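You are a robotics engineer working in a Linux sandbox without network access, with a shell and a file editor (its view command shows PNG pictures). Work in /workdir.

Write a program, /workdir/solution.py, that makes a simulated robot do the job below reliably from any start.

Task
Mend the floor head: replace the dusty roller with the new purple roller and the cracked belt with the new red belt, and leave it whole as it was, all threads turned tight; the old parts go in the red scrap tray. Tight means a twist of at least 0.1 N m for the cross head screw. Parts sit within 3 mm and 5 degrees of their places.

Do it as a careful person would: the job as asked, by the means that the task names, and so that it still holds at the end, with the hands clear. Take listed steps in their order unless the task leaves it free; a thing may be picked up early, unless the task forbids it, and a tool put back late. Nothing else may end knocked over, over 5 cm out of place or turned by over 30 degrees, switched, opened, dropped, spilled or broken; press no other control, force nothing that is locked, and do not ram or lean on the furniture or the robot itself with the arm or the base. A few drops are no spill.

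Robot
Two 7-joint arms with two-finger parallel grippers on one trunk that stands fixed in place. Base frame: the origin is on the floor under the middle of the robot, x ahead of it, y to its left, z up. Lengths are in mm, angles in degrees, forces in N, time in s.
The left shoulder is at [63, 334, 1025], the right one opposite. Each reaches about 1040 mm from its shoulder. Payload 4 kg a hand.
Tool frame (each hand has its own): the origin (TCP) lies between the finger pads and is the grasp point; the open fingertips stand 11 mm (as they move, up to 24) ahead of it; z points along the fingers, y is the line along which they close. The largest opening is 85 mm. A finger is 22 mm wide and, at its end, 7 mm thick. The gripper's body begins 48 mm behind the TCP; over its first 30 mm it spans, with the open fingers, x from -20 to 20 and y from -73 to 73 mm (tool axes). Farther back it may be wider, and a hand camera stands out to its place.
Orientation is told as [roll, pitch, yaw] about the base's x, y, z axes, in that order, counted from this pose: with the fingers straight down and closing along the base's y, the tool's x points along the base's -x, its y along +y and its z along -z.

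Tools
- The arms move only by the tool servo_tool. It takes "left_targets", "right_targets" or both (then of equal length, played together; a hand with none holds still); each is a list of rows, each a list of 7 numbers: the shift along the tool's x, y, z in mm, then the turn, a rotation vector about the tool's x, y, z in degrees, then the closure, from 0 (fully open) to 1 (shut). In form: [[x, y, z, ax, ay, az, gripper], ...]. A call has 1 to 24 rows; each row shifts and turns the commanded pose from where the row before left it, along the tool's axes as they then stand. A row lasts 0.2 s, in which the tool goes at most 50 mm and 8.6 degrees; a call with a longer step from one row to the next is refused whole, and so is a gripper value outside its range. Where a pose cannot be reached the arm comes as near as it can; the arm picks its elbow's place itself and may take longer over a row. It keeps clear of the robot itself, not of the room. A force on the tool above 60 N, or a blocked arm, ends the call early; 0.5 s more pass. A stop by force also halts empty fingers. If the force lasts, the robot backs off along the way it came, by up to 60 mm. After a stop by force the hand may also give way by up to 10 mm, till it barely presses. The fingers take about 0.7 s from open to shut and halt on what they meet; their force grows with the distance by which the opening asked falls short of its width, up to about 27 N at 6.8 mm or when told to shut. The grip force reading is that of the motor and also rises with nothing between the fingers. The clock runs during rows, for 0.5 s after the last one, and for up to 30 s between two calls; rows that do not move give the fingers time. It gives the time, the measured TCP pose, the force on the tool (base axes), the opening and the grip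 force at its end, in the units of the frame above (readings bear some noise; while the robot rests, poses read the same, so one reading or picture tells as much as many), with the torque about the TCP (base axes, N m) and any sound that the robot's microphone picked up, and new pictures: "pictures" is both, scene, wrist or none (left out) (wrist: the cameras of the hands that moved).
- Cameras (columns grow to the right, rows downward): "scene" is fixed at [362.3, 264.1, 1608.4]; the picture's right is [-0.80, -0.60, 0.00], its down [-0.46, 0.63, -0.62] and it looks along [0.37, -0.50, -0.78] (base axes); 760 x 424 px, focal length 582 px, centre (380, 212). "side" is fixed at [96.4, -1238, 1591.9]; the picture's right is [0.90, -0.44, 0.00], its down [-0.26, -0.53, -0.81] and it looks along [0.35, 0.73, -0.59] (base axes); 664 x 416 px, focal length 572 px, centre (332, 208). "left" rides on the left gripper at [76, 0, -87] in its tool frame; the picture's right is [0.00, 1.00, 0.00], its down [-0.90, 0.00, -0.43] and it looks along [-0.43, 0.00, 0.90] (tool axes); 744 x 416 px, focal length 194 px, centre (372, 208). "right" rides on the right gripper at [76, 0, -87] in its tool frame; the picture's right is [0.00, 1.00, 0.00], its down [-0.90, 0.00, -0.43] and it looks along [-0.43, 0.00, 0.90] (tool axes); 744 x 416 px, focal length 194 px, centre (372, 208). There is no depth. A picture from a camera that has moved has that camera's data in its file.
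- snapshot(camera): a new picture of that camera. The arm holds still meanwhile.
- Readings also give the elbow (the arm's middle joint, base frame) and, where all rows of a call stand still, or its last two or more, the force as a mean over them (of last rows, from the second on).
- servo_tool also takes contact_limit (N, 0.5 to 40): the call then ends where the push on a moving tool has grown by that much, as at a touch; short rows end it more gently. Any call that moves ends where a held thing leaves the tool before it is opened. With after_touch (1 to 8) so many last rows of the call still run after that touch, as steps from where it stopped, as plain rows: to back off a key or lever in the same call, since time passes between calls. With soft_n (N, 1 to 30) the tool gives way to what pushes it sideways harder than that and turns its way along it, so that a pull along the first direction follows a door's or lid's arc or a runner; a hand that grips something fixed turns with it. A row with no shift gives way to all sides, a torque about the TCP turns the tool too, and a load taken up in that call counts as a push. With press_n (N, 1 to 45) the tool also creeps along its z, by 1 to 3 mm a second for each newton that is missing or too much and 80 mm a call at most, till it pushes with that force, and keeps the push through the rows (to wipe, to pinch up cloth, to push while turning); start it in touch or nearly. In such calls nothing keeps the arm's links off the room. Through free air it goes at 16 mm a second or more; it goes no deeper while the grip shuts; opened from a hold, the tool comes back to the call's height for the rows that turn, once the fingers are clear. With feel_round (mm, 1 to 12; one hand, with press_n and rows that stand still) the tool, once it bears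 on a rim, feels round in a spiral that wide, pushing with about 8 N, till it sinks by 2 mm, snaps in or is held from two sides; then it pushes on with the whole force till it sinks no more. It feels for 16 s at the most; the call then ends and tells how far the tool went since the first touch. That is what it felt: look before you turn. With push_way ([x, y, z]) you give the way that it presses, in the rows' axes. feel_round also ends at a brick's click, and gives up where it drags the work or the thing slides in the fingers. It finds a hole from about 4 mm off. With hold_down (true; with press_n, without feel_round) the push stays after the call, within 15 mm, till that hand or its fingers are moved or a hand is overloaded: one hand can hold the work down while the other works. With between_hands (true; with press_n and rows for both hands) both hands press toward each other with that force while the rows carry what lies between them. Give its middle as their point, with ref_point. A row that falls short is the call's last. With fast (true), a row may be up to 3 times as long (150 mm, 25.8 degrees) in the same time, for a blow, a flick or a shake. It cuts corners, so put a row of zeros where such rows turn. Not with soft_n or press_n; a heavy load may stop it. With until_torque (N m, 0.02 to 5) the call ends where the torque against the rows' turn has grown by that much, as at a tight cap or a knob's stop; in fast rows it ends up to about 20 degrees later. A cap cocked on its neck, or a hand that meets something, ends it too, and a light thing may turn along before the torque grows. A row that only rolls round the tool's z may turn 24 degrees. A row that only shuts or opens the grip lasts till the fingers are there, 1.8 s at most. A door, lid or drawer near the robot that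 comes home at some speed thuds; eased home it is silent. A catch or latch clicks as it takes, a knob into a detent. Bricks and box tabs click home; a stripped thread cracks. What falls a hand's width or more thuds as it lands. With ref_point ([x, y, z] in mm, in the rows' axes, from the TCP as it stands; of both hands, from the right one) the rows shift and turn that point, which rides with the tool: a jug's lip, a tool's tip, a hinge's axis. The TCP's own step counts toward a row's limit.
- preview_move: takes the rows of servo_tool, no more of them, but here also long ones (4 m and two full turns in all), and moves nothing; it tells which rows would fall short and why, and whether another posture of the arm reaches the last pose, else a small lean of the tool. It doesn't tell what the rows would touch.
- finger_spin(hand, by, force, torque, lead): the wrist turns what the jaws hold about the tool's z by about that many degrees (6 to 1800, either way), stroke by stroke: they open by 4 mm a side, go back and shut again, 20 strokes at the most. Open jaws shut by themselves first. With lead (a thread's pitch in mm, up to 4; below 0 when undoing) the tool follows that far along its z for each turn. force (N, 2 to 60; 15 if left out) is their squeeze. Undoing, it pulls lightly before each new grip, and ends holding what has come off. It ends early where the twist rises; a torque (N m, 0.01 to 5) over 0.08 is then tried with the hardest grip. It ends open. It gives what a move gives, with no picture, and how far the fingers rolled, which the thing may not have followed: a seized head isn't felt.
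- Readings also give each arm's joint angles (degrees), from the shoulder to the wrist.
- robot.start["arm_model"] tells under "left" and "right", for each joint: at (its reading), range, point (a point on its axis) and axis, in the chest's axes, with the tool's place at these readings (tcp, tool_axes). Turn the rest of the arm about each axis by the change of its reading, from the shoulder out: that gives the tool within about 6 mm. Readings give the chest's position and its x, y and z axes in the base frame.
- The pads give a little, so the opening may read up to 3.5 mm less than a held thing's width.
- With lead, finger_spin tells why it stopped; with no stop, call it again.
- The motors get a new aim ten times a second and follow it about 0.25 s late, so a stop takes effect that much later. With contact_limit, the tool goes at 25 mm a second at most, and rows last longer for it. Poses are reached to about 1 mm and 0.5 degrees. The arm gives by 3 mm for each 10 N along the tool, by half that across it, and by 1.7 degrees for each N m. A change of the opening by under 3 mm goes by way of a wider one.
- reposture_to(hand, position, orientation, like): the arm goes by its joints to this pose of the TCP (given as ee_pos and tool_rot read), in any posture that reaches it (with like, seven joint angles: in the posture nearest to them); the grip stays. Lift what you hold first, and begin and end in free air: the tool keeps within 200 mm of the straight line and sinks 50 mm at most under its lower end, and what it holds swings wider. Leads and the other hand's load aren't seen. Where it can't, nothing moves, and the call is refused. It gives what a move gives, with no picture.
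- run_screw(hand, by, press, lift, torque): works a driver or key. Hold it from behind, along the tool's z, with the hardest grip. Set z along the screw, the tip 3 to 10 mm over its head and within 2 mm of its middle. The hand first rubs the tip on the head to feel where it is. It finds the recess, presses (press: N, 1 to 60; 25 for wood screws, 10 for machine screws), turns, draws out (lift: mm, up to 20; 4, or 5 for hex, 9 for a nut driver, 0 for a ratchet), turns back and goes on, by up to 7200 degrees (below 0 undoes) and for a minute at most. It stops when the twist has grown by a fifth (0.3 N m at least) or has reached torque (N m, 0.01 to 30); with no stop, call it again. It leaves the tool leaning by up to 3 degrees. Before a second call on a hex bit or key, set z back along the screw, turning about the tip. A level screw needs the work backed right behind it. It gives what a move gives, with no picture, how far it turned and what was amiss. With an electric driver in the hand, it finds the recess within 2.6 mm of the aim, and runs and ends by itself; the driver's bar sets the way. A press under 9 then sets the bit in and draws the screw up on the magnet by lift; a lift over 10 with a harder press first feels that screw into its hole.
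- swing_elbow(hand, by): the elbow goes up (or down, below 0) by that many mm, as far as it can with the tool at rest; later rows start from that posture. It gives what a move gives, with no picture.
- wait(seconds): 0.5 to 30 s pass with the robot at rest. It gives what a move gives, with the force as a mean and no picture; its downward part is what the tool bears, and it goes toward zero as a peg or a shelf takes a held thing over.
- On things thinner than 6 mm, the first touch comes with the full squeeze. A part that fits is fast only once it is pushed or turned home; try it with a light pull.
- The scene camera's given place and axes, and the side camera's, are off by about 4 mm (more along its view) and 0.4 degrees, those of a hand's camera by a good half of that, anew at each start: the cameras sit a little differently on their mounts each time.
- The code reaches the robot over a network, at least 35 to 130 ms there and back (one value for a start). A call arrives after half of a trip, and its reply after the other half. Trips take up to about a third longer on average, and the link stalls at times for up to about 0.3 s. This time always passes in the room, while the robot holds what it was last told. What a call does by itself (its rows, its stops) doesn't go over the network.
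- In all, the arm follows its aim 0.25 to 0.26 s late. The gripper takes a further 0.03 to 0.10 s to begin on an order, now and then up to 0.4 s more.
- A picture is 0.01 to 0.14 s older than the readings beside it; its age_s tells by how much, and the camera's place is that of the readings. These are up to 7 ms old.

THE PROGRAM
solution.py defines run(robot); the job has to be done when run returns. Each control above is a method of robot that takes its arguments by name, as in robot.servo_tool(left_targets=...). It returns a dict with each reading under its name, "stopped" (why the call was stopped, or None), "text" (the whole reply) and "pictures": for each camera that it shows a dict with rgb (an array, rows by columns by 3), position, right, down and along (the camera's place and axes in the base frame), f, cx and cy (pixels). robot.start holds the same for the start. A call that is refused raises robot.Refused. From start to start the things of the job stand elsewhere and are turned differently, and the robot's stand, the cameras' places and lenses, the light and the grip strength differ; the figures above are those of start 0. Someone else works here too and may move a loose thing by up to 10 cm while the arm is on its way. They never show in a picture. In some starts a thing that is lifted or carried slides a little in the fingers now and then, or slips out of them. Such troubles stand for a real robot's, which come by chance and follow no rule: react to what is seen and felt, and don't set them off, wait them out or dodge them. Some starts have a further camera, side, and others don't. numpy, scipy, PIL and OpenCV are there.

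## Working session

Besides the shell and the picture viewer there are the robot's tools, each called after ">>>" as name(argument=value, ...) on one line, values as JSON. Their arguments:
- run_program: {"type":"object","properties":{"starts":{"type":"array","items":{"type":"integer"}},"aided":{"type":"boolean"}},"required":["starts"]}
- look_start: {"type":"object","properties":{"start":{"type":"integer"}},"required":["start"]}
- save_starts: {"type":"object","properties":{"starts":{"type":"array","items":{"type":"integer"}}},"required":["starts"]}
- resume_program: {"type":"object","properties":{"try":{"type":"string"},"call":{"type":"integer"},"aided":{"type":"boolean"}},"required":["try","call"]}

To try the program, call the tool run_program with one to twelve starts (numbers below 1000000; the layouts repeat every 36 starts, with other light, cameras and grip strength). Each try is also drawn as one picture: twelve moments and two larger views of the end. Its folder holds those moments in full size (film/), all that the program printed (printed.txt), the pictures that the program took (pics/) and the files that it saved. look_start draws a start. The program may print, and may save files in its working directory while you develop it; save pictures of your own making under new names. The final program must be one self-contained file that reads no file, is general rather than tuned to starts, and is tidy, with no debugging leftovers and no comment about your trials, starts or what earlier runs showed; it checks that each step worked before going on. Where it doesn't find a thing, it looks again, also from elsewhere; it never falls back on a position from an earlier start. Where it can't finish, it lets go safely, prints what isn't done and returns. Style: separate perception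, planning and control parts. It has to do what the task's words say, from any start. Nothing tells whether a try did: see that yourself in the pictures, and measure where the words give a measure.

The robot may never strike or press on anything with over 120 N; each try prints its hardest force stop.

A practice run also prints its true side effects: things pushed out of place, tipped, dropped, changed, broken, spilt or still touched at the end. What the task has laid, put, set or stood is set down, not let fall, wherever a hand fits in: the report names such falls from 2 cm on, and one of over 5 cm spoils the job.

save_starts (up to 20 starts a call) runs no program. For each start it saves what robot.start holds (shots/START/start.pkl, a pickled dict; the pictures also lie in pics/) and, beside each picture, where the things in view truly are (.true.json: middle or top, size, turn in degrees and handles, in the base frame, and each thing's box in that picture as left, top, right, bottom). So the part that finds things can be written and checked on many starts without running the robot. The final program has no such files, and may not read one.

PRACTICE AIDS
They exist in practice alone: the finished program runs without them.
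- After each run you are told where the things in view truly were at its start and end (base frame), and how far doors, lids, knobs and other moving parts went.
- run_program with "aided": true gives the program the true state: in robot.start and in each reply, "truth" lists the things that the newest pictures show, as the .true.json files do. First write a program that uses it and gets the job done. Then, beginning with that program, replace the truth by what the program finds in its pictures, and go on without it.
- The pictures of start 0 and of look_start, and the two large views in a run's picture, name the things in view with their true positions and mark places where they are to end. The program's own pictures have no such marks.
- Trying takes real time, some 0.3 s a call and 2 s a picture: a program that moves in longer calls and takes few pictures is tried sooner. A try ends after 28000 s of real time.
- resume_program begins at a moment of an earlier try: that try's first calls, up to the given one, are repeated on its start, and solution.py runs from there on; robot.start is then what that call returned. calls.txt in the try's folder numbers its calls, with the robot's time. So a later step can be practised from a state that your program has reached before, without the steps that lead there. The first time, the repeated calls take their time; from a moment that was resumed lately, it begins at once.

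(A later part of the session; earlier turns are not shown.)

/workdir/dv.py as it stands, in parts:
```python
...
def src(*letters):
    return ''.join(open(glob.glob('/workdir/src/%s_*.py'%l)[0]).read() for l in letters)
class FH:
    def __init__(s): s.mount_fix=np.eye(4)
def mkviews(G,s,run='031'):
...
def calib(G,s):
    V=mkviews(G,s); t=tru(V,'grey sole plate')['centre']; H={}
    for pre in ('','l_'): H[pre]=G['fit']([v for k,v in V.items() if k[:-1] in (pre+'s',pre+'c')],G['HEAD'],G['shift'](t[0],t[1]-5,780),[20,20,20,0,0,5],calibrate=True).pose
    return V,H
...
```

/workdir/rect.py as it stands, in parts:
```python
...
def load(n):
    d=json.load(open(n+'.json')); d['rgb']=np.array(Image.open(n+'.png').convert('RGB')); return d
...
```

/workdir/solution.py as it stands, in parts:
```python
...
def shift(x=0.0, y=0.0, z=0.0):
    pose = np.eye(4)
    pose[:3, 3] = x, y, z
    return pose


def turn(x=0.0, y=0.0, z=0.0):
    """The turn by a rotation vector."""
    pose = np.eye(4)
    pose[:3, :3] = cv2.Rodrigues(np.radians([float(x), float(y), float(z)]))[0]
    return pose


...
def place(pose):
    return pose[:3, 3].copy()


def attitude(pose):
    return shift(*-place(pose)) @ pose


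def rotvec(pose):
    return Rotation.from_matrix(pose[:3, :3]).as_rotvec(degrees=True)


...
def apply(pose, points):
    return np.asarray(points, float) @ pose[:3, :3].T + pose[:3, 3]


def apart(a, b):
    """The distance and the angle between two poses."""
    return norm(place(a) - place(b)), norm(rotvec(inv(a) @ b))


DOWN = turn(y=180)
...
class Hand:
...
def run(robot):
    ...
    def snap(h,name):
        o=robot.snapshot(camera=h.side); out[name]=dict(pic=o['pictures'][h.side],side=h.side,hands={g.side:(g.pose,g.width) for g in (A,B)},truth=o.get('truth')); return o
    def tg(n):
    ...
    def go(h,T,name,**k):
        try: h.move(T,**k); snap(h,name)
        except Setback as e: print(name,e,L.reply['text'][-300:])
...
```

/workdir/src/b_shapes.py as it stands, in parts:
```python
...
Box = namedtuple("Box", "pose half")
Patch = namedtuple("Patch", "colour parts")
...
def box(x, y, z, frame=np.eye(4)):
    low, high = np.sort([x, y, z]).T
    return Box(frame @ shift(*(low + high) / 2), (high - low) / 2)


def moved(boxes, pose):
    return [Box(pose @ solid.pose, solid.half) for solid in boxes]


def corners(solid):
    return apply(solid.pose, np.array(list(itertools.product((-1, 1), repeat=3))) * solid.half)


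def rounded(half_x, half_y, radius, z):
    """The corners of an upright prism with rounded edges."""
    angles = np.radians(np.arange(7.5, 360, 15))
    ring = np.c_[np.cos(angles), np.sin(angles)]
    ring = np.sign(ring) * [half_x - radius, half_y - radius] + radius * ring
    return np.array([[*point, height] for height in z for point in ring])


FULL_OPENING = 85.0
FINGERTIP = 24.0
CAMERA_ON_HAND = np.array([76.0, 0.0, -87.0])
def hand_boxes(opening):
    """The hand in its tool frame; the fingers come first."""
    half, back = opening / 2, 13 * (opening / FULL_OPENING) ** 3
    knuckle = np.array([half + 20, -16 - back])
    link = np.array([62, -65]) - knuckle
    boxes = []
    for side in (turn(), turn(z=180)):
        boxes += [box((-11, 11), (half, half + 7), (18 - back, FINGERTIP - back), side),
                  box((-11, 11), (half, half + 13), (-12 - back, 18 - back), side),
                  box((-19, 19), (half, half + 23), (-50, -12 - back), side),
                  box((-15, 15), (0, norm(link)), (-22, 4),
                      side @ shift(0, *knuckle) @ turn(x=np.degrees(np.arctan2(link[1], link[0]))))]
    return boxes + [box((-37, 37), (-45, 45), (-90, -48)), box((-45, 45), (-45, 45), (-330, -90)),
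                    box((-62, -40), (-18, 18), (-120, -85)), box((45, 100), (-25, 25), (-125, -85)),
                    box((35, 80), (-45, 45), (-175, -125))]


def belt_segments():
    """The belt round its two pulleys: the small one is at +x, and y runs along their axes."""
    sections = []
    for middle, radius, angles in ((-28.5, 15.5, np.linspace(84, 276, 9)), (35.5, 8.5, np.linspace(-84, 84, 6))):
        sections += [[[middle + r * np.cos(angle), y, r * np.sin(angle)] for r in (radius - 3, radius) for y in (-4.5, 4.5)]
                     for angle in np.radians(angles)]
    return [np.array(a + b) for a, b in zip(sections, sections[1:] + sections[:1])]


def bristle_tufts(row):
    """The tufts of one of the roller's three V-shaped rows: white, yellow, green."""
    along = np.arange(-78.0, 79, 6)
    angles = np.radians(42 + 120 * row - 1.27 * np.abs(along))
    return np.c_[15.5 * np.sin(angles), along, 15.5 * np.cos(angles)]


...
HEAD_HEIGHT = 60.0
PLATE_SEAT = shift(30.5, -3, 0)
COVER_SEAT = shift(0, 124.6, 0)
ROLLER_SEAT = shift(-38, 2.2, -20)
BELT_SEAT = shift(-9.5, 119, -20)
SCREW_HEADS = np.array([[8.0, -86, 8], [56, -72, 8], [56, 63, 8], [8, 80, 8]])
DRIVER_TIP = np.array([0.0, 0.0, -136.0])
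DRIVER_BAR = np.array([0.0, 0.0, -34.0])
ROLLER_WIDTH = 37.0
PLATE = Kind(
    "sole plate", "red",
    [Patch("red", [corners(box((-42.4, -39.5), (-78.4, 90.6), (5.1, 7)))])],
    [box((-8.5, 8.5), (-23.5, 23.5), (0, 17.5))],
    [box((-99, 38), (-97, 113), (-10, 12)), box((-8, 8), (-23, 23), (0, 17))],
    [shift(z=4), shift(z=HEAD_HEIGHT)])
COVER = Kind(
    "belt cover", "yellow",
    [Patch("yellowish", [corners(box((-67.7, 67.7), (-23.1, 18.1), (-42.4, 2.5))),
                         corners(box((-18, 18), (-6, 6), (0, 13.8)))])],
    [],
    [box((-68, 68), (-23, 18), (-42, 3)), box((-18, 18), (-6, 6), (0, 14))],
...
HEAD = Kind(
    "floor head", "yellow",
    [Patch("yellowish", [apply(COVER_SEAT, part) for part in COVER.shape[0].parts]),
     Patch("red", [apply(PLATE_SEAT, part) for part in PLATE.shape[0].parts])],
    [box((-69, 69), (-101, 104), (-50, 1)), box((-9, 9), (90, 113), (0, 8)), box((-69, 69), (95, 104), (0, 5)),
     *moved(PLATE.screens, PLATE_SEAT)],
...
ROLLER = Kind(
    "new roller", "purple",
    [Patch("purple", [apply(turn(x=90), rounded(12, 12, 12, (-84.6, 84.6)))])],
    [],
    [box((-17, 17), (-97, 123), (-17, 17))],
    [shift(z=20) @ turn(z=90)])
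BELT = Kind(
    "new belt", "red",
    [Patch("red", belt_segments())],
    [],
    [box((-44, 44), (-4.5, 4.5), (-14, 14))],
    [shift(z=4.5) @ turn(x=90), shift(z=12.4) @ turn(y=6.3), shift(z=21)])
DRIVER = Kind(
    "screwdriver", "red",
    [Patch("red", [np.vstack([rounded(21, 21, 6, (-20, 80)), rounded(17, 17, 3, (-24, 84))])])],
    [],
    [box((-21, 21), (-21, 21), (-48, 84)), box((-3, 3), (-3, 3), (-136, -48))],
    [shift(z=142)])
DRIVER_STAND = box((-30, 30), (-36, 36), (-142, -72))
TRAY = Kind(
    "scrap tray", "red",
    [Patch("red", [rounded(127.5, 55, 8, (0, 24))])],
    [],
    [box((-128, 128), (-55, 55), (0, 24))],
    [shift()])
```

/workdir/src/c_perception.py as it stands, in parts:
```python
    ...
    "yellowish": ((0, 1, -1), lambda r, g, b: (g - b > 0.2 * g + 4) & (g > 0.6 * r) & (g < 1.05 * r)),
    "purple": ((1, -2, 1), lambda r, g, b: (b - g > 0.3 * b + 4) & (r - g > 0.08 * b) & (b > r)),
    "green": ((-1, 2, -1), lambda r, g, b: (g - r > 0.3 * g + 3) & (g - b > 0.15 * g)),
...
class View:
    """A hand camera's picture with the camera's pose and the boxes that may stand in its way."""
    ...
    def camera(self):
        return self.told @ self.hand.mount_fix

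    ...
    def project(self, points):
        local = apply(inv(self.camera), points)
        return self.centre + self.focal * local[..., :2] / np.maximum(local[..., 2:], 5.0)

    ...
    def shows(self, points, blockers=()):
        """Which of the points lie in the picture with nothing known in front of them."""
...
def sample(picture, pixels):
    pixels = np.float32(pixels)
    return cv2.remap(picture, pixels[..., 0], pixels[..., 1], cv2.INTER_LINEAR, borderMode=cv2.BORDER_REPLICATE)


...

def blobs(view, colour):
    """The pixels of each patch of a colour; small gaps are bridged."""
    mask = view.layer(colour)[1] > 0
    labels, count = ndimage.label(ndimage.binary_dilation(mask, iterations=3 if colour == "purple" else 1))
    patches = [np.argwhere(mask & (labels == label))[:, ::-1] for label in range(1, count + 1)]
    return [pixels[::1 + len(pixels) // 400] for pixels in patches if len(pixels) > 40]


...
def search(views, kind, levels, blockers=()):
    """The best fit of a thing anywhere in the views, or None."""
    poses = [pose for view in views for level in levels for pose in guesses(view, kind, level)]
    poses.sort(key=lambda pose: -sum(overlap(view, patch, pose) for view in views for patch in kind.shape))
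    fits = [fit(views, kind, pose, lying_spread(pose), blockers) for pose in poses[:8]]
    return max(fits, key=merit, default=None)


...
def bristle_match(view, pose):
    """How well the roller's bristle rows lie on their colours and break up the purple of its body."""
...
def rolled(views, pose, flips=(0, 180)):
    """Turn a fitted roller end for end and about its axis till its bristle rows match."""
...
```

View /workdir/pics/m.png

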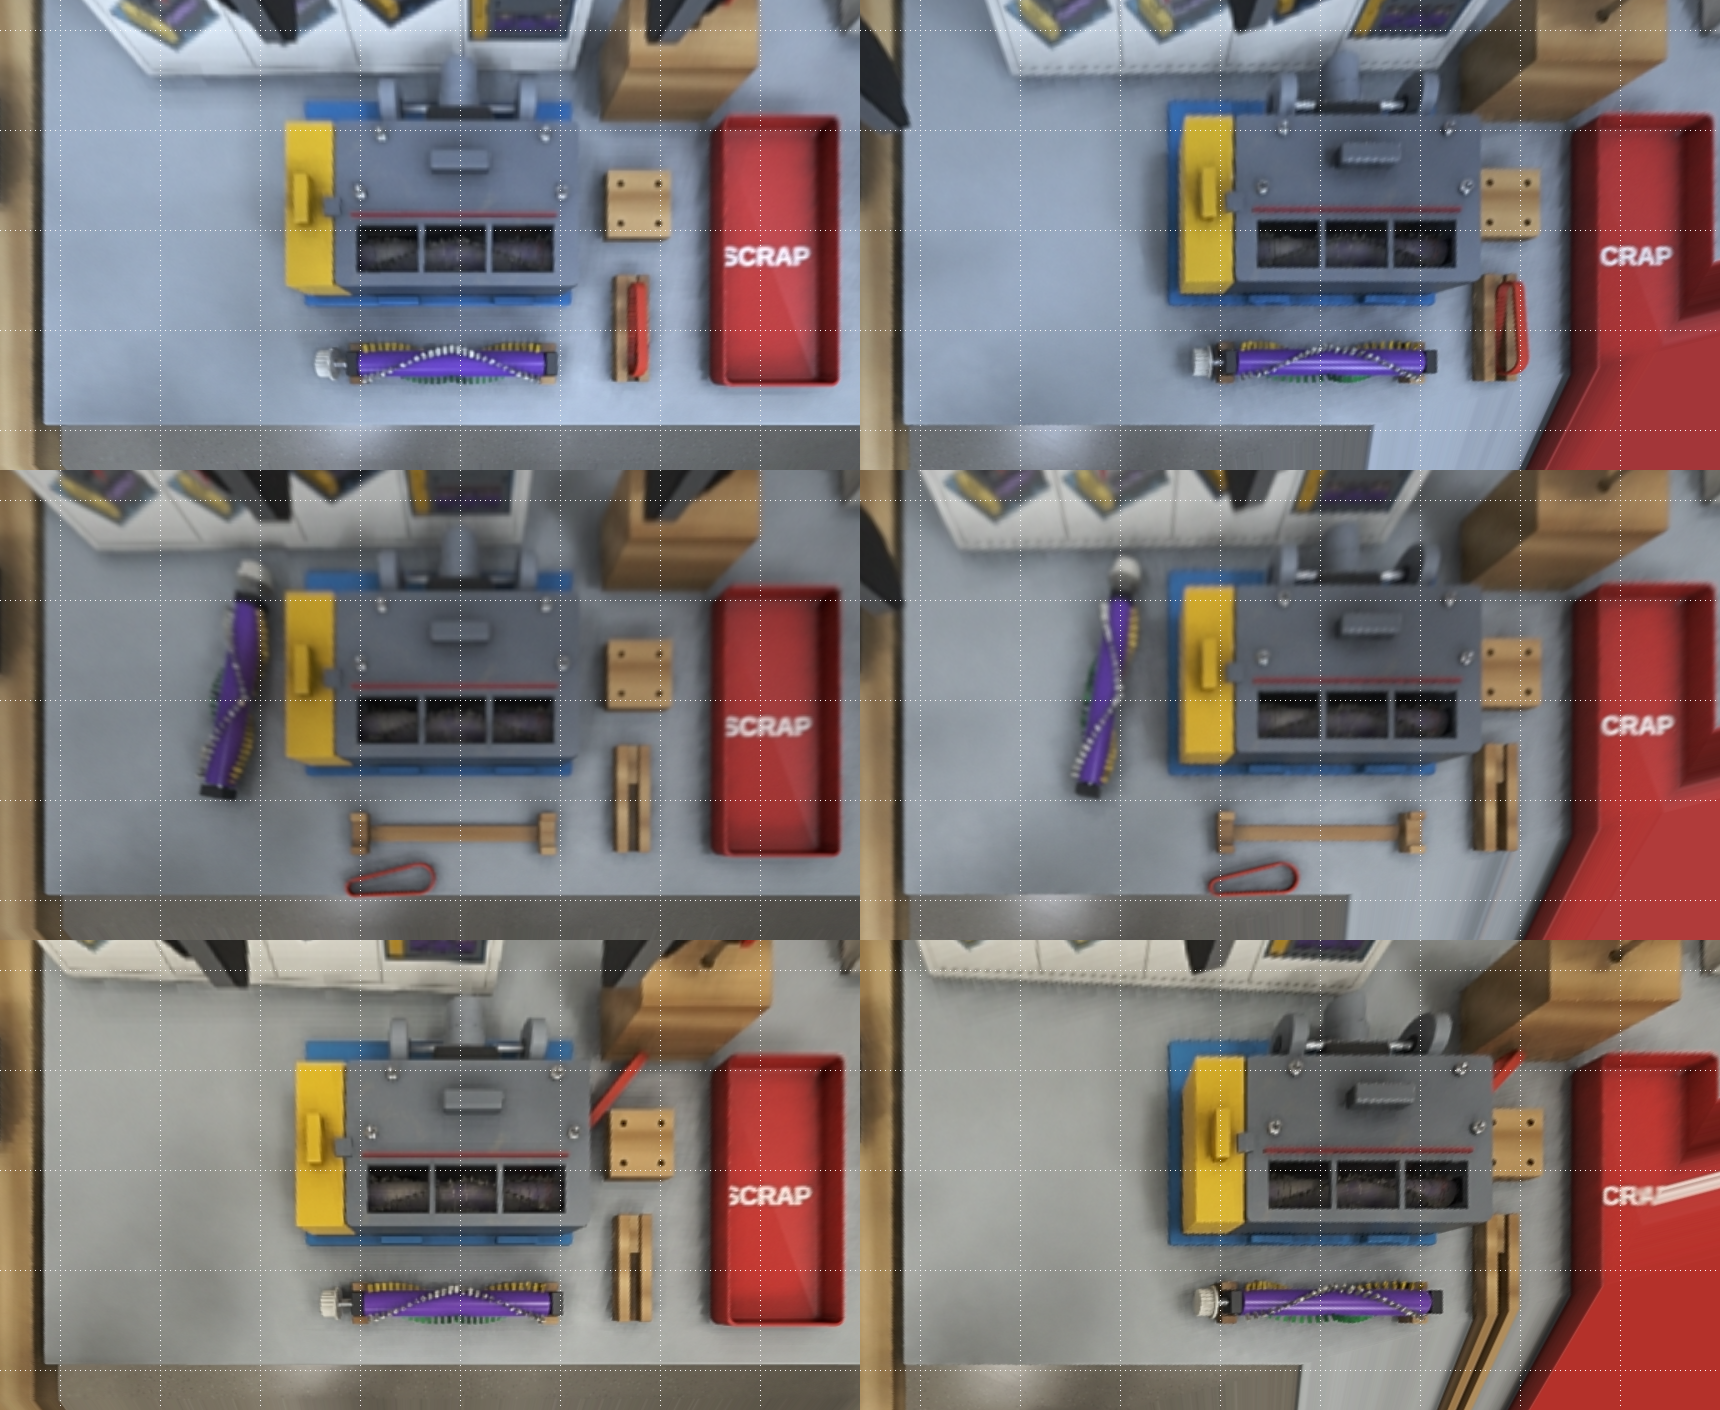

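```bash
cd /workdir && cat > t9.py <<'EOF'
from dv import *
exec(src(*'abc')); G=globals()
D=[]
for s in (26,9,2,13,27,20):
    V,H=calib(G,s); vs=[V['r0'],V['r1']]; F=search(vs+[V['s1']],ROLLER,[720]); D.append((vs,rolled(vs,F.pose)))
for sl in (1.5,1.55,1.6,1.65,1.7,1.8):
    def bristle_tufts(row):
        along = np.arange(-78.0, 79, 6); angles = np.radians(60 + 120 * row - sl * np.abs(along)); return np.c_[15.5 * np.sin(angles), along, 15.5 * np.cos(angles)]
    R=[rolled(vs,Q,(0,)) for vs,Q in D]
    print(sl,round(sum(bristle_match(v,X) for (vs,Q),X in zip(D,R) for v in vs),1),np.array([np.degrees(np.arctan2(-X[2,0],X[2,2])) for X in R]))
EOF
python t9.py; sed -n '/^def run/,$p' runs/026_start26/solution.py; cut -c1-170 runs/026_start26/printed.txt | sed -n 18,40p
```

```text
1.5 252.6 [-2.  -1.5 -1.  -2.5 -2.  -1.5]
1.55 247.1 [ 1.   0.5  0.   0.   1.  -0. ]
1.6 238.7 [0.5 4.  3.  4.  4.  4. ]
1.65 224.5 [2.5 7.5 6.5 7.  4.5 6.5]
1.7 218.3 [8.5 9.  7.  8.5 8.5 8.5]
1.8 200.3 [11.  11.5 11.5 12.  11.5 12.5]
def run(robot):
    A=Arm(robot,'right'); B=Arm(robot,'left')
    c=np.array(tg(A.snap('a0'),'plate')['centre']); print(c)
    A.move(A.cp+[685-c[0],-263-c[1],800-c[2]],step=10); tr(A.snap('a1'),'plate','head screw')
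    A.rel([0,0,-25],step=2,contact_limit=3,settle=0,tag='dn'); press(A,8,6,soft_n=1); A.show('p'); A.cp=A.p; A.cR=A.R
    A.grip(35); A.rel([0,0,60]); A.cp=A.p; A.cR=A.R; A.move([715,-260,840],Z,g=0); tr(A.snap('a5'),'plate','head screw')
    A.move([680,-400,950],Z,g=0); A.move([700,-460,950],RD)
    A.move(dpos(829,-462,726)-RD[:,2]*60); A.snap('a6')
    A.move(dpos(829,-462,726),step=20,tag='at'); A.grip(0)
    A.move(dpos(829,-461,815),step=15,tag='up')
    R=rz(80)@RD
    A.move([700,-330,1000],rz(30)@RD); A.move([620,-150,1000],R,tag='show')
    RL=rz(80)@rpy(0,75,0); u=rz(80)@[1,0,0]; bar=A.cp+R[:,2]*6+[0,0,-34]
    B.last=A.last; tipto(B,bar+u*120,RL,g=1); A.snap('a7')
    tipto(B,bar+u*40,RL)
    tipto(B,bar+u*5,RL,step=2,contact_limit=4,settle=0,tag='push')
    tipto(B,bar+u*150,RL); o=A.snap('a8'); tr(o,'shaft','way bar','driver')
    A.last=B.last; A.move([680,-300,1000],RD)
    for i,(x,y) in enumerate(SCREWS):
        A.move(dpos(x,y,812),step=25); t=np.array(tg(A.snap('s%d'%i),'shaft')['pivot'])
        A.rel([x-t[0],y-t[1],798-t[2]],tag='over'); tr(A.snap('t%d'%i),'shaft')
        A.rel([0,0,-14],step=2,contact_limit=2,settle=0)
        for k in range(4): press(A,10,10); A.show('p')
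        A.cp=A.p; A.rel([0,0,20],step=5)
        tr(A.snap('u%d'%i),'head screw','shaft')
p r t 550.4 [691.7, -353.3, 922.0] [-0.7, -55.7, 0.7] F [1.2, -0.1, 5.3] M [-0.01, -0.12, 0.33] w 42.0 21.0 | 
p r t 553.0 [691.9, -353.6, 921.2] [-0.4, -55.9, 0.3] F [1.1, 0.1, 4.6] M [0.1, -0.2, 0.08] w 42.0 21.7 | 
   T ead screw [693, -188, 786] -176.0 0; ead screw [693, -354, 781] 6.0 0; ead screw [741, -205, 786] -51.0 0; ead screw [741, -340, 786] 129.0 0; ver shaft [693, -355, 
over r t 557.6 [736.8, -339.6, 933.9] [-0.8, -54.9, 0.4] F [0.4, 0.3, -3.6] M [0.04, 0.04, 0.01] w 42.0 22.0 | 
   T ver shaft [740, -340, 797] [0.01, 0.01, 1] 7559.5
mv r t 559.6 [736.9, -338.5, 927.6] [-1.0, -55.1, 0.5] F [-0.1, -0.6, -3.7] M [-0.08, -0.07, 0.02] w 42.0 22.4 | stopped in row 6 (right hand): touch
p r t 562.1 [736.9, -338.9, 925.7] [-0.9, -55.2, 0.4] F [-1.5, -0.5, 6.0] M [-0.03, 0.12, 0.03] w 42.0 21.9 | 
p r t 564.7 [736.7, -339.0, 923.6] [-0.9, -55.2, 0.4] F [-0.5, -0.6, 5.1] M [-0.09, 0.09, 0.03] w 42.0 21.3 | 
p r t 567.2 [738.1, -339.2, 922.2] [-0.8, -55.5, 0.6] F [-1.1, -1.5, 5.8] M [0.06, -0.26, 0.12] w 42.0 22.1 | 
p r t 569.8 [738.1, -338.8, 920.5] [-1.1, -55.6, 0.9] F [1.0, -0.6, 5.4] M [-0.17, -0.1, 0.33] w 42.0 21.8 | 
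   T ead screw [693, -354, 781] 6.0 0; ead screw [741, -205, 786] -51.0 0; ead screw [741, -340, 781] -119.0 0; ver shaft [744, -340, 798] [-0.02, 0.01, 1] 5271.0
over r t 575.2 [732.7, -203.8, 934.4] [-0.9, -54.9, 0.4] F [0.4, -0.3, -3.4] M [-0.03, 0.01, -0.01] w 42.0 21.6 | 
   T ver shaft [740, -205, 798] [-0.02, 0.01, 1] 5271.0
mv r t 577.0 [733.4, -203.6, 926.7] [-0.8, -54.9, 0.4] F [-0.6, 0.0, -0.9] M [0.01, -0.04, 0.0] w 42.0 21.8 | stopped in row 5 (right hand): touch
p r t 579.5 [734.2, -203.6, 924.2] [-0.9, -55.2, 0.5] F [-0.5, -1.0, 6.6] M [-0.12, 0.09, -0.01] w 42.0 20.9 | 
p r t 582.1 [734.0, -204.0, 922.2] [-0.9, -55.2, 0.5] F [-1.4, -0.9, 5.4] M [-0.11, 0.11, 0.04] w 42.0 22.0 | 
p r t 584.6 [733.7, -203.4, 920.1] [-0.8, -55.7, 0.6] F [-0.6, 1.0, 7.5] M [-0.17, 0.22, -0.05] w 42.0 21.5 | 
p r t 587.2 [734.7, -204.2, 918.8] [-0.6, -55.4, 0.5] F [1.3, -0.1, 5.4] M [0.24, 0.26, 0.13] w 42.0 21.4 | 
   T ead screw [693, -354, 781] 6.0 0; ead screw [741, -205, 781] 61.0 0; ead screw [741, -340, 781] -119.0 0; ver shaft [744, -205, 799] [-0.05, 0.01, 1] 3008.4
over r t 592.0 [681.4, -186.7, 931.8] [-0.9, -54.9, 0.4] F [0.1, 0.1, -3.8] M [0.01, 0.02, 0.01] w 42.0 22.1 | 
   T ver shaft [693, -188, 798] [-0.05, 0.01, 1] 3008.4
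mv r t 593.8 [682.0, -184.9, 925.4] [-0.9, -54.9, 0.4] F [0.9, 0.1, -3.6] M [-0.02, 0.03, 0.03] w 42.0 21.6 | stopped in row 5 (right hand): touch
p r t 596.3 [681.8, -185.6, 922.1] [-1.5, -55.1, 0.9] F [-1.3, -2.1, 5.1] M [-0.31, 0.11, 0.01] w 42.0 22.5 | 
```

```bash
cd /workdir && python - <<'EOF'
p='src/b_shapes.py'; s=open(p).read()
s=s.replace("42 + 120 * row - 1.27 *","58.5 + 120 * row - 1.5 *")
s=s.replace("((-28.5, 15.5, np.linspace(84, 276, 9)), (35.5, 8.5, np.linspace(-84, 84, 6)))","((-28.3, 15.5, np.linspace(84, 276, 9)), (35.3, 8.8, np.linspace(-84, 84, 6)))").replace("(radius - 3, radius)","(radius - 2.7, radius)")
s=s.replace("np.vstack([rounded(21, 21, 6, (-20, 80)), rounded(17, 17, 3, (-24, 84))])","np.vstack([rounded(20, 20.3, 5.4, (-20, 81)), rounded(17, 17.3, 2, (-23, 84))])")
s=s.replace("[rounded(127.5, 55, 8, (0, 24))]","[np.vstack([rounded(127.5, 55, 8, (24,)), rounded(124.5, 52, 8, (0,))])]")
s=s.replace('''    return boxes + [box((-37, 37), (-45, 45), (-90, -48)), box((-45, 45), (-45, 45), (-330, -90)),
''','''    return boxes + [box((-18, 18), (-45, 45), (-90, -54)), box((-37, 37), (-45, 45), (-90, -65)),
                    box((-45, 45), (-45, 45), (-330, -90)),
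''')
s=s.replace('DRIVER_STAND = box((-30, 30), (-36, 36), (-142, -72))\n','''DRIVER_SHAFT = Patch("not yellow", [np.vstack([rounded(3, 3, 3, (-128, -60)), rounded(0.7, 0.7, 0.7, (-136,))])])
DRIVER_STAND = box((-35, 35), (-50, 50), (-142, -72))
OLD_ROLLER = ROLLER._replace(name="dusty roller")
OLD_BELT = BELT._replace(name="cracked belt")
''')
open(p,'w').write(s)
p='src/c_perception.py'; s=open(p).read()
s=s.replace('''    "purple":''','''    "not yellow": ((0, -1, 1), lambda r, g, b: g - b < 0.45 * g),
    "purple":''')
s=s.replace("return self.told @ self.hand.mount_fix","return self.hand.base_fix @ self.told @ self.hand.mount_fix")
s=s.rstrip('\n')+'''


def bare_table(views, points):
    """Which points of a grid on the table look plain grey in at least one view."""
    bare = np.zeros(points.shape[:2], bool)
    for view in views:
        rgb = sample(view.rgb, view.project(points))
        bright = rgb.max(2)
        plain = (np.ptp(rgb, axis=2) < 0.22 * bright) & view.shows(points.reshape(-1, 3)).reshape(bare.shape)
        bare |= plain & (ndimage.morphological_gradient(bright, size=3) < 0.22 * bright)
    return bare


'''
open(p,'w').write(s)
s=open('dv.py').read().replace("s.mount_fix=np.eye(4)","s.mount_fix=np.eye(4); s.base_fix=np.eye(4)"); open('dv.py','w').write(s)
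EOF
cat > src/d_planning.py <<'EOF'
# ======================================================================================
# Planning
# ======================================================================================

# tool is the tool's pose in the thing's frame; cost ranks grasps that are equally clear.
Grasp = namedtuple("Grasp", "tool opening width cost")

SHOULDERS = {"left": np.array([60.0, 330.0, 1025.0]), "right": np.array([60.0, -330.0, 1025.0])}
WRIST = np.array([0.0, 0.0, -309.5])
ARM_LENGTH = 728.0
CELL = 3.0
MAP_CORNER = np.array([-190.0, -420.0])
MAP_CELLS = (145, 300)
CLUTTER_HEIGHT = 22.0


def within_reach(side, tool):
    return norm(apply(tool, WRIST) - SHOULDERS[side]) < ARM_LENGTH


def skin(boxes, spacing=14.0):
    """Points all over the faces of boxes."""
    points = []
    for solid in boxes:
        axes = [np.linspace(-1, 1, 2 + int(2 * half / spacing)) for half in solid.half]
        grid = np.stack(np.meshgrid(*axes), -1).reshape(-1, 3)
        points.append(apply(solid.pose, grid[np.abs(grid).max(1) == 1] * solid.half))
    return np.concatenate(points)


def distance(points, solid):
    """The least distance of points from a box; below zero inside it."""
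    beyond = np.abs(apply(inv(solid.pose), points)) - solid.half
    return (norm(np.maximum(beyond, 0), axis=1) + np.minimum(beyond.max(1), 0)).min()


class Bench:
    """What is known of the work place: the head, the things about it and the bare table."""

    def __init__(self, head):
        self.head = head
        self.table = head[2, 3] - HEAD_HEIGHT
        self.fixtures = moved(HEAD.solids, head)
        self.things = {}
        self.room = np.full(MAP_CELLS, 100.0)

    def note(self, kind, pose):
        self.things[kind.name] = kind, pose

    def forget(self, kind):
        self.things.pop(kind.name, None)

    def pose(self, kind):
        return self.things.get(kind.name, (kind, None))[1]

    def map_table(self, views):
        """Note how far each cell of the table is from the nearest one that is not bare."""
        cells = np.moveaxis(np.indices(MAP_CELLS), 0, -1) * CELL + MAP_CORNER
        points = apply(self.head, np.dstack([cells, np.full(MAP_CELLS, -HEAD_HEIGHT)]))
        self.room = CELL * ndimage.distance_transform_edt(bare_table(views, points))

    def room_at(self, points):
        cells = (apply(inv(self.head), points)[..., :2] - MAP_CORNER) / CELL
        return ndimage.map_coordinates(self.room, np.moveaxis(cells, -1, 0), order=1)

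    def solids(self, without=None):
        return self.fixtures + [solid for kind, pose in self.things.values() if kind is not without
                                for solid in moved(kind.solids, pose)]

    def backdrop(self):
        """The space behind the work, where leaflets lean, is kept out of."""
        backs = [apply(inv(self.head) @ pose, corners(solid))[:, 0].max()
                 for kind, pose in self.things.values() if kind is not DRIVER for solid in kind.solids]
        frame = self.head @ shift(max([155.0, *backs]), 0, -HEAD_HEIGHT) @ turn(y=20)
        return box((0, 200), (-900, 900), (0, 330), frame)

    def clearance(self, points, without=None):
        return min(distance(points, solid) for solid in self.solids(without) + [self.backdrop()])

    def route(self, start, goal, body):
        """Poses that lead up, across and down to a goal, no higher than the things on the way call for."""
        points, routes = skin(body, 25), []
        for level in self.table + np.arange(60, 340, 20):
            first, second = (shift(z=max(level - end[2, 3], 0)) @ end for end in (start, goal))
            swept = np.concatenate([apply(tool, points) for tool in [first] + steps(first, second, 20, 10)])
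            gap = min(self.clearance(swept), swept[:, 2].min() - self.table - CLUTTER_HEIGHT)
            routes.append((gap, [first, second, goal]))
            if gap > 12:
                break
        return max(routes, key=lambda route: round(route[0]))[1]

    def vantage(self, point, aside, body):
        """A clear pose of the right hand from which its camera looks down on a point."""
        points = skin(body, 25)
        for back, height in itertools.product((30, 80, 130, 180), (230, 280, 330, 380)):
            tool = (shift(point[0] - back, point[1] + aside, self.table + height) @ turn(y=-back / 10)
                    @ turn(z=20) @ DOWN @ shift(*-CAMERA_ON_HAND))
            if within_reach("right", tool) and self.clearance(apply(tool, points)) > 20:
                break
        return tool

    def ranked(self, kind, pose, grasps):
        """The grasps in reach of the right hand, the clearest and cheapest first."""
        def worth(grasp):
            points = apply(pose @ grasp.tool, skin(hand_boxes(grasp.opening)))
            return min(self.clearance(points, kind), 8) - grasp.cost

        return sorted((grasp for grasp in grasps if within_reach("right", pose @ grasp.tool)), key=worth, reverse=True)

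    def parking(self, kind, grip, body):
        """Poses on the bare table beside the head where the right hand can leave its load, the best first."""
        taken = [apply(solid.pose, skin([Box(np.eye(4), solid.half * [1, 1, 0])])) for solid in self.solids(kind)]
        taken = cKDTree(np.concatenate(taken)[:, :2])
        footprint = skin([Box(kind.solids[0].pose, kind.solids[0].half * [1, 1, 0])], 10)
        places = []
        for x, y, yaw in itertools.product(range(-170, 131, 10), range(180, 421, 10), (0, -90, 90)):
            pose = self.head @ shift(x, y, -HEAD_HEIGHT) @ turn(z=yaw) @ kind.rests[0]
            points = apply(pose, footprint)
            room = min(self.room_at(points).min(), 145 - apply(inv(self.head), points)[:, 0].max())
            if room > 3 and within_reach("right", pose @ inv(grip)):
                gap = taken.query(points[:, :2])[0].min()
                if gap > 12:
                    places.append((min(room, 20) + min(gap, 45) - abs(yaw) / 15 - x / 30 + y / 60, pose))
        places.sort(key=lambda entry: -entry[0])
        hand = apply(inv(grip), skin(body))
        return (pose for _, pose in places if self.clearance(apply(pose, hand), kind) > 8)


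def belt_grasps(pose):
    """Across the loop of a belt that lies flat, on the faces of one that stands."""
    if abs(pose[2, 1]) > 0.7:
        up = turn(x=-90 * np.sign(pose[2, 1]))
        return [Grasp(up @ shift(along, 0, -3.5 + 11 * abs(np.sin(np.radians(pitch)))) @ turn(y=pitch) @ turn(z=yaw)
                      @ DOWN @ shift(z=-FINGERTIP), width + 9, width, cost + abs(pitch) / 8)
                for along, width, cost in ((-29, 31, 0), (37, 19.5, 1.5))
                for pitch in (0, -10, 10, -20, 20) for yaw in (0, 180)]
    up = turn(x=0 if pose[2, 2] > 0 else 180)
    return [Grasp(up @ shift(10, 0, -9.5 + 11 * abs(np.sin(np.radians(pitch)))) @ turn(y=pitch) @ turn(z=yaw)
                  @ DOWN @ shift(z=-FINGERTIP), 20, 9, cost + abs(pitch) / 8)
            for yaw, cost in ((180, 0), (0, 4)) for pitch in (0, -10, 10, -20, 20, -30, 30)]


def unrolled(pose):
    """A roller's pose without its roll, and how far its square end blocks are from level."""
    roll = np.degrees(np.arctan2(-pose[2, 0], pose[2, 2]))
    return pose @ turn(y=-roll), (roll + 45) % 90 - 45


def roller_grasps(pose):
    """Round the roller's middle, leaning with its end blocks as far as the table allows."""
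    level, roll = unrolled(pose)
    lean = inv(pose) @ level @ shift(y=9) @ turn(y=np.clip(roll, -17, 17))
    return [Grasp(lean @ turn(z=yaw) @ DOWN @ shift(z=-18.5), 50, ROLLER_WIDTH, cost) for yaw, cost in ((90, 0), (270, 2))]


def plate_grasps(_):
    return [Grasp(shift(z=29) @ turn(z=yaw) @ DOWN, 32, 16, cost) for yaw, cost in ((90, 0), (270, 6))]


def cover_grasps(_):
    return [Grasp(shift(z=27.5) @ turn(z=yaw) @ DOWN, 28, 12, cost) for yaw, cost in ((180, 0), (0, 6))]


def driver_grasps(_):
    return [Grasp(turn(y=-55) @ DOWN @ shift(z=-6), 70, 42, 0)]


EOF
cat > src/e_control.py <<'EOF'
# ======================================================================================
# Control
# ======================================================================================

# grip is the held thing's pose in the tool frame.
Load = namedtuple("Load", "kind grip width")


class Setback(Exception):
    """A step did not work; it may be tried again."""


class Link:
    """The robot with its newest readings."""

    def __init__(self, robot):
        self.robot = robot
        self.reply = robot.start

    def ask(self, control, **arguments):
        try:
            return getattr(self.robot, control)(**arguments)
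        except self.robot.Refused as refusal:
            raise Setback(f"the robot refused a call ({refusal})") from None

    def act(self, control, **arguments):
        self.reply = self.ask(control, **arguments)
        return self.reply


class Hand:
    """One arm. Its rows are relative to the commanded pose, so that pose is tracked as the aim."""

    def __init__(self, link, side):
        self.link, self.side = link, side
        self.mount_fix, self.base_fix = np.eye(4), np.eye(4)
        self.aim = self.pose
        self.closure = 1 - min(self.width, FULL_OPENING) / FULL_OPENING
        self.load = None

    def reading(self, name):
        return np.array(self.link.reply[f"{self.side}_{name}"], float)

    @property
    def pose(self):
        roll, pitch, yaw = self.reading("tool_rot")
        return self.base_fix @ shift(*self.reading("ee_pos")) @ turn(z=yaw) @ turn(y=pitch) @ turn(x=roll) @ DOWN

    @property
    def width(self):
        return max(float(self.reading("gripper_width")), 0.0)

    @property
    def load_pose(self):
        return self.pose @ self.load.grip

    @property
    def lost_load(self):
        return self.load is not None and self.width < 0.5 * self.load.width

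    def body(self):
        """The hand and its load as boxes in the tool frame."""
        return hand_boxes(self.width) + (moved(self.load.kind.solids, self.load.grip) if self.load else [])

    def holding_at(self, pose):
        """The tool pose that brings the load to a pose."""
        return pose @ inv(self.load.grip)

    def rows(self, poses):
        moves = [inv(a) @ b for a, b in zip([self.aim] + poses, poses)]
        return {f"{self.side}_targets": [[*map(float, place(move)), *map(float, rotvec(move)), float(self.closure)]
                                         for move in moves]}

    def path(self, targets, pace, swing):
        return [pose for a, b in zip((self.aim,) + targets, targets) for pose in steps(a, b, pace, swing)]

    def reaches(self, *targets):
        return "every row is in reach" in self.link.ask("preview_move", **self.rows(self.path(targets, 150, 40)))["text"]

    def play(self, poses, **options):
        """Run up to 24 rows; tell whether they were ended early."""
        start = self.aim
        reply = self.link.act("servo_tool", **self.rows(poses), **options)
        stopped, text = bool(reply["stopped"]), reply["text"]
        if "on the row's line" in text:
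            line = [pose for a, b in zip([start] + poses, poses) for pose in [a] + steps(a, b, 0.2, 0.2)]
            self.aim = min(line, key=lambda pose: np.hypot(*apart(pose, self.pose)))
        elif stopped or "out of reach" in text or "press_n" in options or "soft_n" in options:
            self.aim = self.pose
        else:
            self.aim = poses[-1]
        if self.load and ("left the tool" in text or self.lost_load):
            raise Setback(f"the {self.load.kind.name} slipped out of the fingers")
        if "out of reach" in text:
            raise Setback(f"the {self.side} arm fell short of a pose")
        if stopped and not options:
            raise Setback(f"the {self.side} arm was stopped ({reply['stopped']})")
        return stopped

    def move(self, *targets, pace=40.0, swing=8.0, touch=None, opening=None, settle=2):
        """Go through poses at a pace in mm a row; with touch (N), stop at a contact and tell whether there was one."""
        if opening is not None:
            self.closure = 1 - opening / FULL_OPENING
        poses = self.path(targets, pace, swing)
        poses += [poses[-1]] * settle
        options = {"contact_limit": touch} if touch else {}
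        return any(self.play(poses[i:i + 24], **options) for i in range(0, len(poses), 24))

    def shove(self, x=0.0, y=0.0, z=0.0, **options):
        """Move along the base's axes."""
        return self.move(shift(x, y, z) @ self.aim, **options)

    def home_in(self, target, **options):
        """Go to a pose and take out what the arm misses it by."""
        self.move(target, **options)
        for _ in range(2):
            if np.hypot(*np.multiply(apart(self.pose, target), (1, 2))) > 0.35:
                self.move(target @ inv(self.pose) @ self.aim, settle=1)

    def press(self, force, rows, way=(0.0, 0.0, -1.0), **options):
        """Push with a force along a direction of the base frame for some rows."""
        way = [float(part) for part in self.aim[:3, :3].T @ way]
        return self.play([self.aim] * rows, press_n=force, push_way=way, **options)

    def grip(self, kind, pose, width):
        """Shut the fingers on a thing of a known width."""
        self.move(self.aim, opening=0, settle=1)
        if abs(self.width - width) > 3.5:
            raise Setback(f"the fingers missed the {kind.name}")
        self.load = Load(kind, inv(self.pose) @ pose, self.width)

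    def release(self, opening):
        self.load = None
        self.move(self.aim, opening=min(opening, FULL_OPENING))


EOF
cat > src/f_job.py <<'EOF'
# ======================================================================================
# Handling: looking, picking up and setting down
# ======================================================================================

REST = {"left": shift(450, 300, 1050) @ turn(z=90) @ DOWN, "right": shift(500, -480, 1050) @ turn(z=20) @ DOWN}
SURVEYS = [[shift(x, y, 1010) @ turn(y=-6) @ turn(z=yaw) @ DOWN for x, y, yaw in stops] for stops in (
    ((640, -500, 5), (640, -280, 10), (620, -70, 20)),
    ((560, -30, 30), (700, -200, 20), (700, -420, 10), (560, -620, 5)))]
# Yaw, lean about x, lean about y and distance of the views that tie each camera to its hand.
CALIBRATION = {
    "right": ((10, 0, 0, 165), (90, 0, -28, 185), (180, -25, 0, 180), (180, 30, 0, 180), (270, 0, 0, 175)),
    "left": ((0, -20, -30, 200), (90, -35, 0, 180), (180, 0, -25, 190), (240, -25, -25, 205))}
# How far a thing may have moved in the fingers, in its own axes.
PLAY = {DRIVER.name: (3, 0.7, 6, 0.3, 4, 0.5), PLATE.name: (1, 6, 3, 3, 0.3, 0.5), COVER.name: (6, 1, 3, 0.3, 4, 0.7),
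        ROLLER.name: (1, 8, 3, 4, 0, 0.7), BELT.name: (5, 1.5, 5, 0.7, 8, 1)}


class Handler:
    """The two hands at the bench."""

    def __init__(self, robot):
        self.link = Link(robot)
        self.left, self.right = Hand(self.link, "left"), Hand(self.link, "right")
        self.bench = None

    def look(self, hand, at=None):
        """Take a picture with a hand's camera; at is a held thing that is meant to show in it."""
        blockers = []
        for each in (self.left, self.right):
            boxes = hand_boxes(each.width)[:10 if each is hand else None]
            if each.load and each.load.kind is not at:
                boxes += moved(each.load.kind.solids, each.load.grip)
            blockers += [Box(solid.pose, solid.half + 1.5) for solid in moved(boxes, each.pose)]
        return View(self.link.ask("snapshot", camera=hand.side)["pictures"][hand.side], hand, blockers)

    def travel(self, hand, goal, opening=None):
        gently = {"pace": 25, "swing": 6} if hand.load else {}
        hand.move(*self.bench.route(hand.aim, goal, hand.body()), opening=opening, **gently)

    def withdraw(self, hand):
        self.travel(hand, REST[hand.side])

    def survey(self, stops):
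        views = []
        for stop in stops:
            self.right.move(shift(z=max(stop[2, 3] - self.right.aim[2, 3], 0)) @ self.right.aim, stop,
                            opening=None if self.right.load else FULL_OPENING)
            views.append(self.look(self.right))
        return views

    def look_at(self, pose, asides=(-55, 55)):
        views = []
        for aside in sorted(asides, key=lambda aside: abs(pose[1, 3] + aside - self.right.aim[1, 3])):
            self.travel(self.right, self.bench.vantage(place(pose), aside, self.right.body()),
                        None if self.right.load else FULL_OPENING)
            views.append(self.look(self.right))
        return views

    def spot(self, kind, views):
        """Note where the views show a thing; tell whether they do."""
        found = locate(views, kind, self.bench.table, self.bench.solids(kind), self.bench.pose(kind))
        if found is not None:
            self.bench.note(kind, found)
        return found is not None

    def find(self, kind):
        """Look for a thing where it was last seen, then over the whole bench, then from elsewhere."""
        last = self.bench.pose(kind)
        if not (last is not None and self.spot(kind, self.look_at(last))
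                or any(self.spot(kind, self.survey(stops)) for stops in SURVEYS)):
            raise Setback(f"the {kind.name} is not to be seen")
        return self.bench.pose(kind)

    def take(self, kind, grasps):
        """Find a thing and shut the right hand on it."""
        hand, pose = self.right, self.find(kind)
        for grasp in self.bench.ranked(kind, pose, grasps(pose)):
            hover = pose @ grasp.tool @ shift(z=-65)
            if hand.reaches(hover, pose @ grasp.tool):
                break
        else:
            raise Setback(f"the {kind.name} is out of reach")
        self.travel(hand, hover, FULL_OPENING)
        found = fit([self.look(hand)], kind, pose, (1, 1, 1, 0, 0, 0), self.bench.solids(kind), reach=4)
        if found.share < 0.35 or apart(found.pose, pose)[0] > 4:
            raise Setback(f"the {kind.name} is no longer where it was")
        target = pose @ grasp.tool
        hand.move(hover, opening=grasp.opening, settle=0)
        if hand.move(target, pace=4, touch=3):
            short = apart(hand.pose, target)[0]
            hand.move(hand.aim @ shift(z=-1.5))
            if short > 7:
                raise Setback(f"something is in the way of the {kind.name}")
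        hand.grip(kind, pose, grasp.width)
        self.bench.forget(kind)

    def lift(self, hand, height):
        if hand.shove(z=height, pace=4, touch=12):
            raise Setback(f"the {hand.load.kind.name} is stuck")

    def gauge(self, watcher=None):
        """Measure how the right hand's load sits in its fingers."""
        hand, kind = self.right, self.right.load.kind
        view = self.look(watcher or hand, kind)
        model = kind._replace(shape=kind.shape + [DRIVER_SHAFT]) if kind is DRIVER else kind
        found = fit([view], model, hand.load_pose, PLAY[kind.name], reach=14)
        if found.share < 0.35:
            raise Setback(f"the {kind.name} does not sit right in the fingers")
        pose = rolled([view], found.pose, flips=(0,)) if kind is ROLLER else found.pose
        hand.load = hand.load._replace(grip=inv(hand.pose) @ pose)

    def let_go(self, hand, gap=14, back=45):
        """Open the fingers and draw them back from their load."""
        self.bench.note(hand.load.kind, hand.load_pose)
        hand.release(hand.width + gap)
        hand.move(hand.aim @ shift(z=-back), pace=12)

    def set_down(self, pose, gap=14):
        """Lower the right hand's load till it stands on what is under it, and let go."""
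        hand, target = self.right, self.right.holding_at(pose)
        self.travel(hand, shift(z=40) @ target)
        touched = hand.move(shift(z=-10) @ target, pace=3, touch=2)
        if not touched or hand.pose[2, 3] > target[2, 3] + 15:
            hand.shove(z=30)
            raise Setback(f"there is no clear place under the {hand.load.kind.name}")
        self.let_go(hand, gap)

    def parking(self, kind, grip):
        for pose in itertools.islice(self.bench.parking(kind, grip, hand_boxes(50)), 0, 200, 5):
            if self.right.reaches(shift(z=80) @ pose @ inv(grip), pose @ inv(grip)):
                return pose
        raise Setback(f"there is no room for the {kind.name}")

    def recover(self):
        """After a setback: note what was lost and free empty hands."""
        self.link.act("wait", seconds=1)
        for hand in (self.left, self.right):
            if hand.lost_load:
                self.bench.note(hand.load.kind, hand.load_pose)
                hand.load = None
            if not hand.load and apart(hand.aim, REST[hand.side])[0] > 20:
                hand.release(hand.width + 8)
                hand.move(hand.aim @ shift(z=-50), pace=5, touch=15)
        if not self.left.load and self.bench:
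            self.withdraw(self.left)


# ======================================================================================
# The job
# ======================================================================================

class Job(Handler):
    """The steps of the repair. Each one can be begun anew after a setback."""

    def __init__(self, robot):
        super().__init__(robot)
        self.driver_home = None
        self.driving_in = False
        self.tight = [True] * len(SCREW_HEADS)

    def calibrate(self, hand, head, views=()):
        """Look at the head from several sides and fit it together with the camera's mount."""
        views, focus = list(views), apply(head, (-5, 68, 4))
        for yaw, lean_x, lean_y, reach in CALIBRATION[hand.side]:
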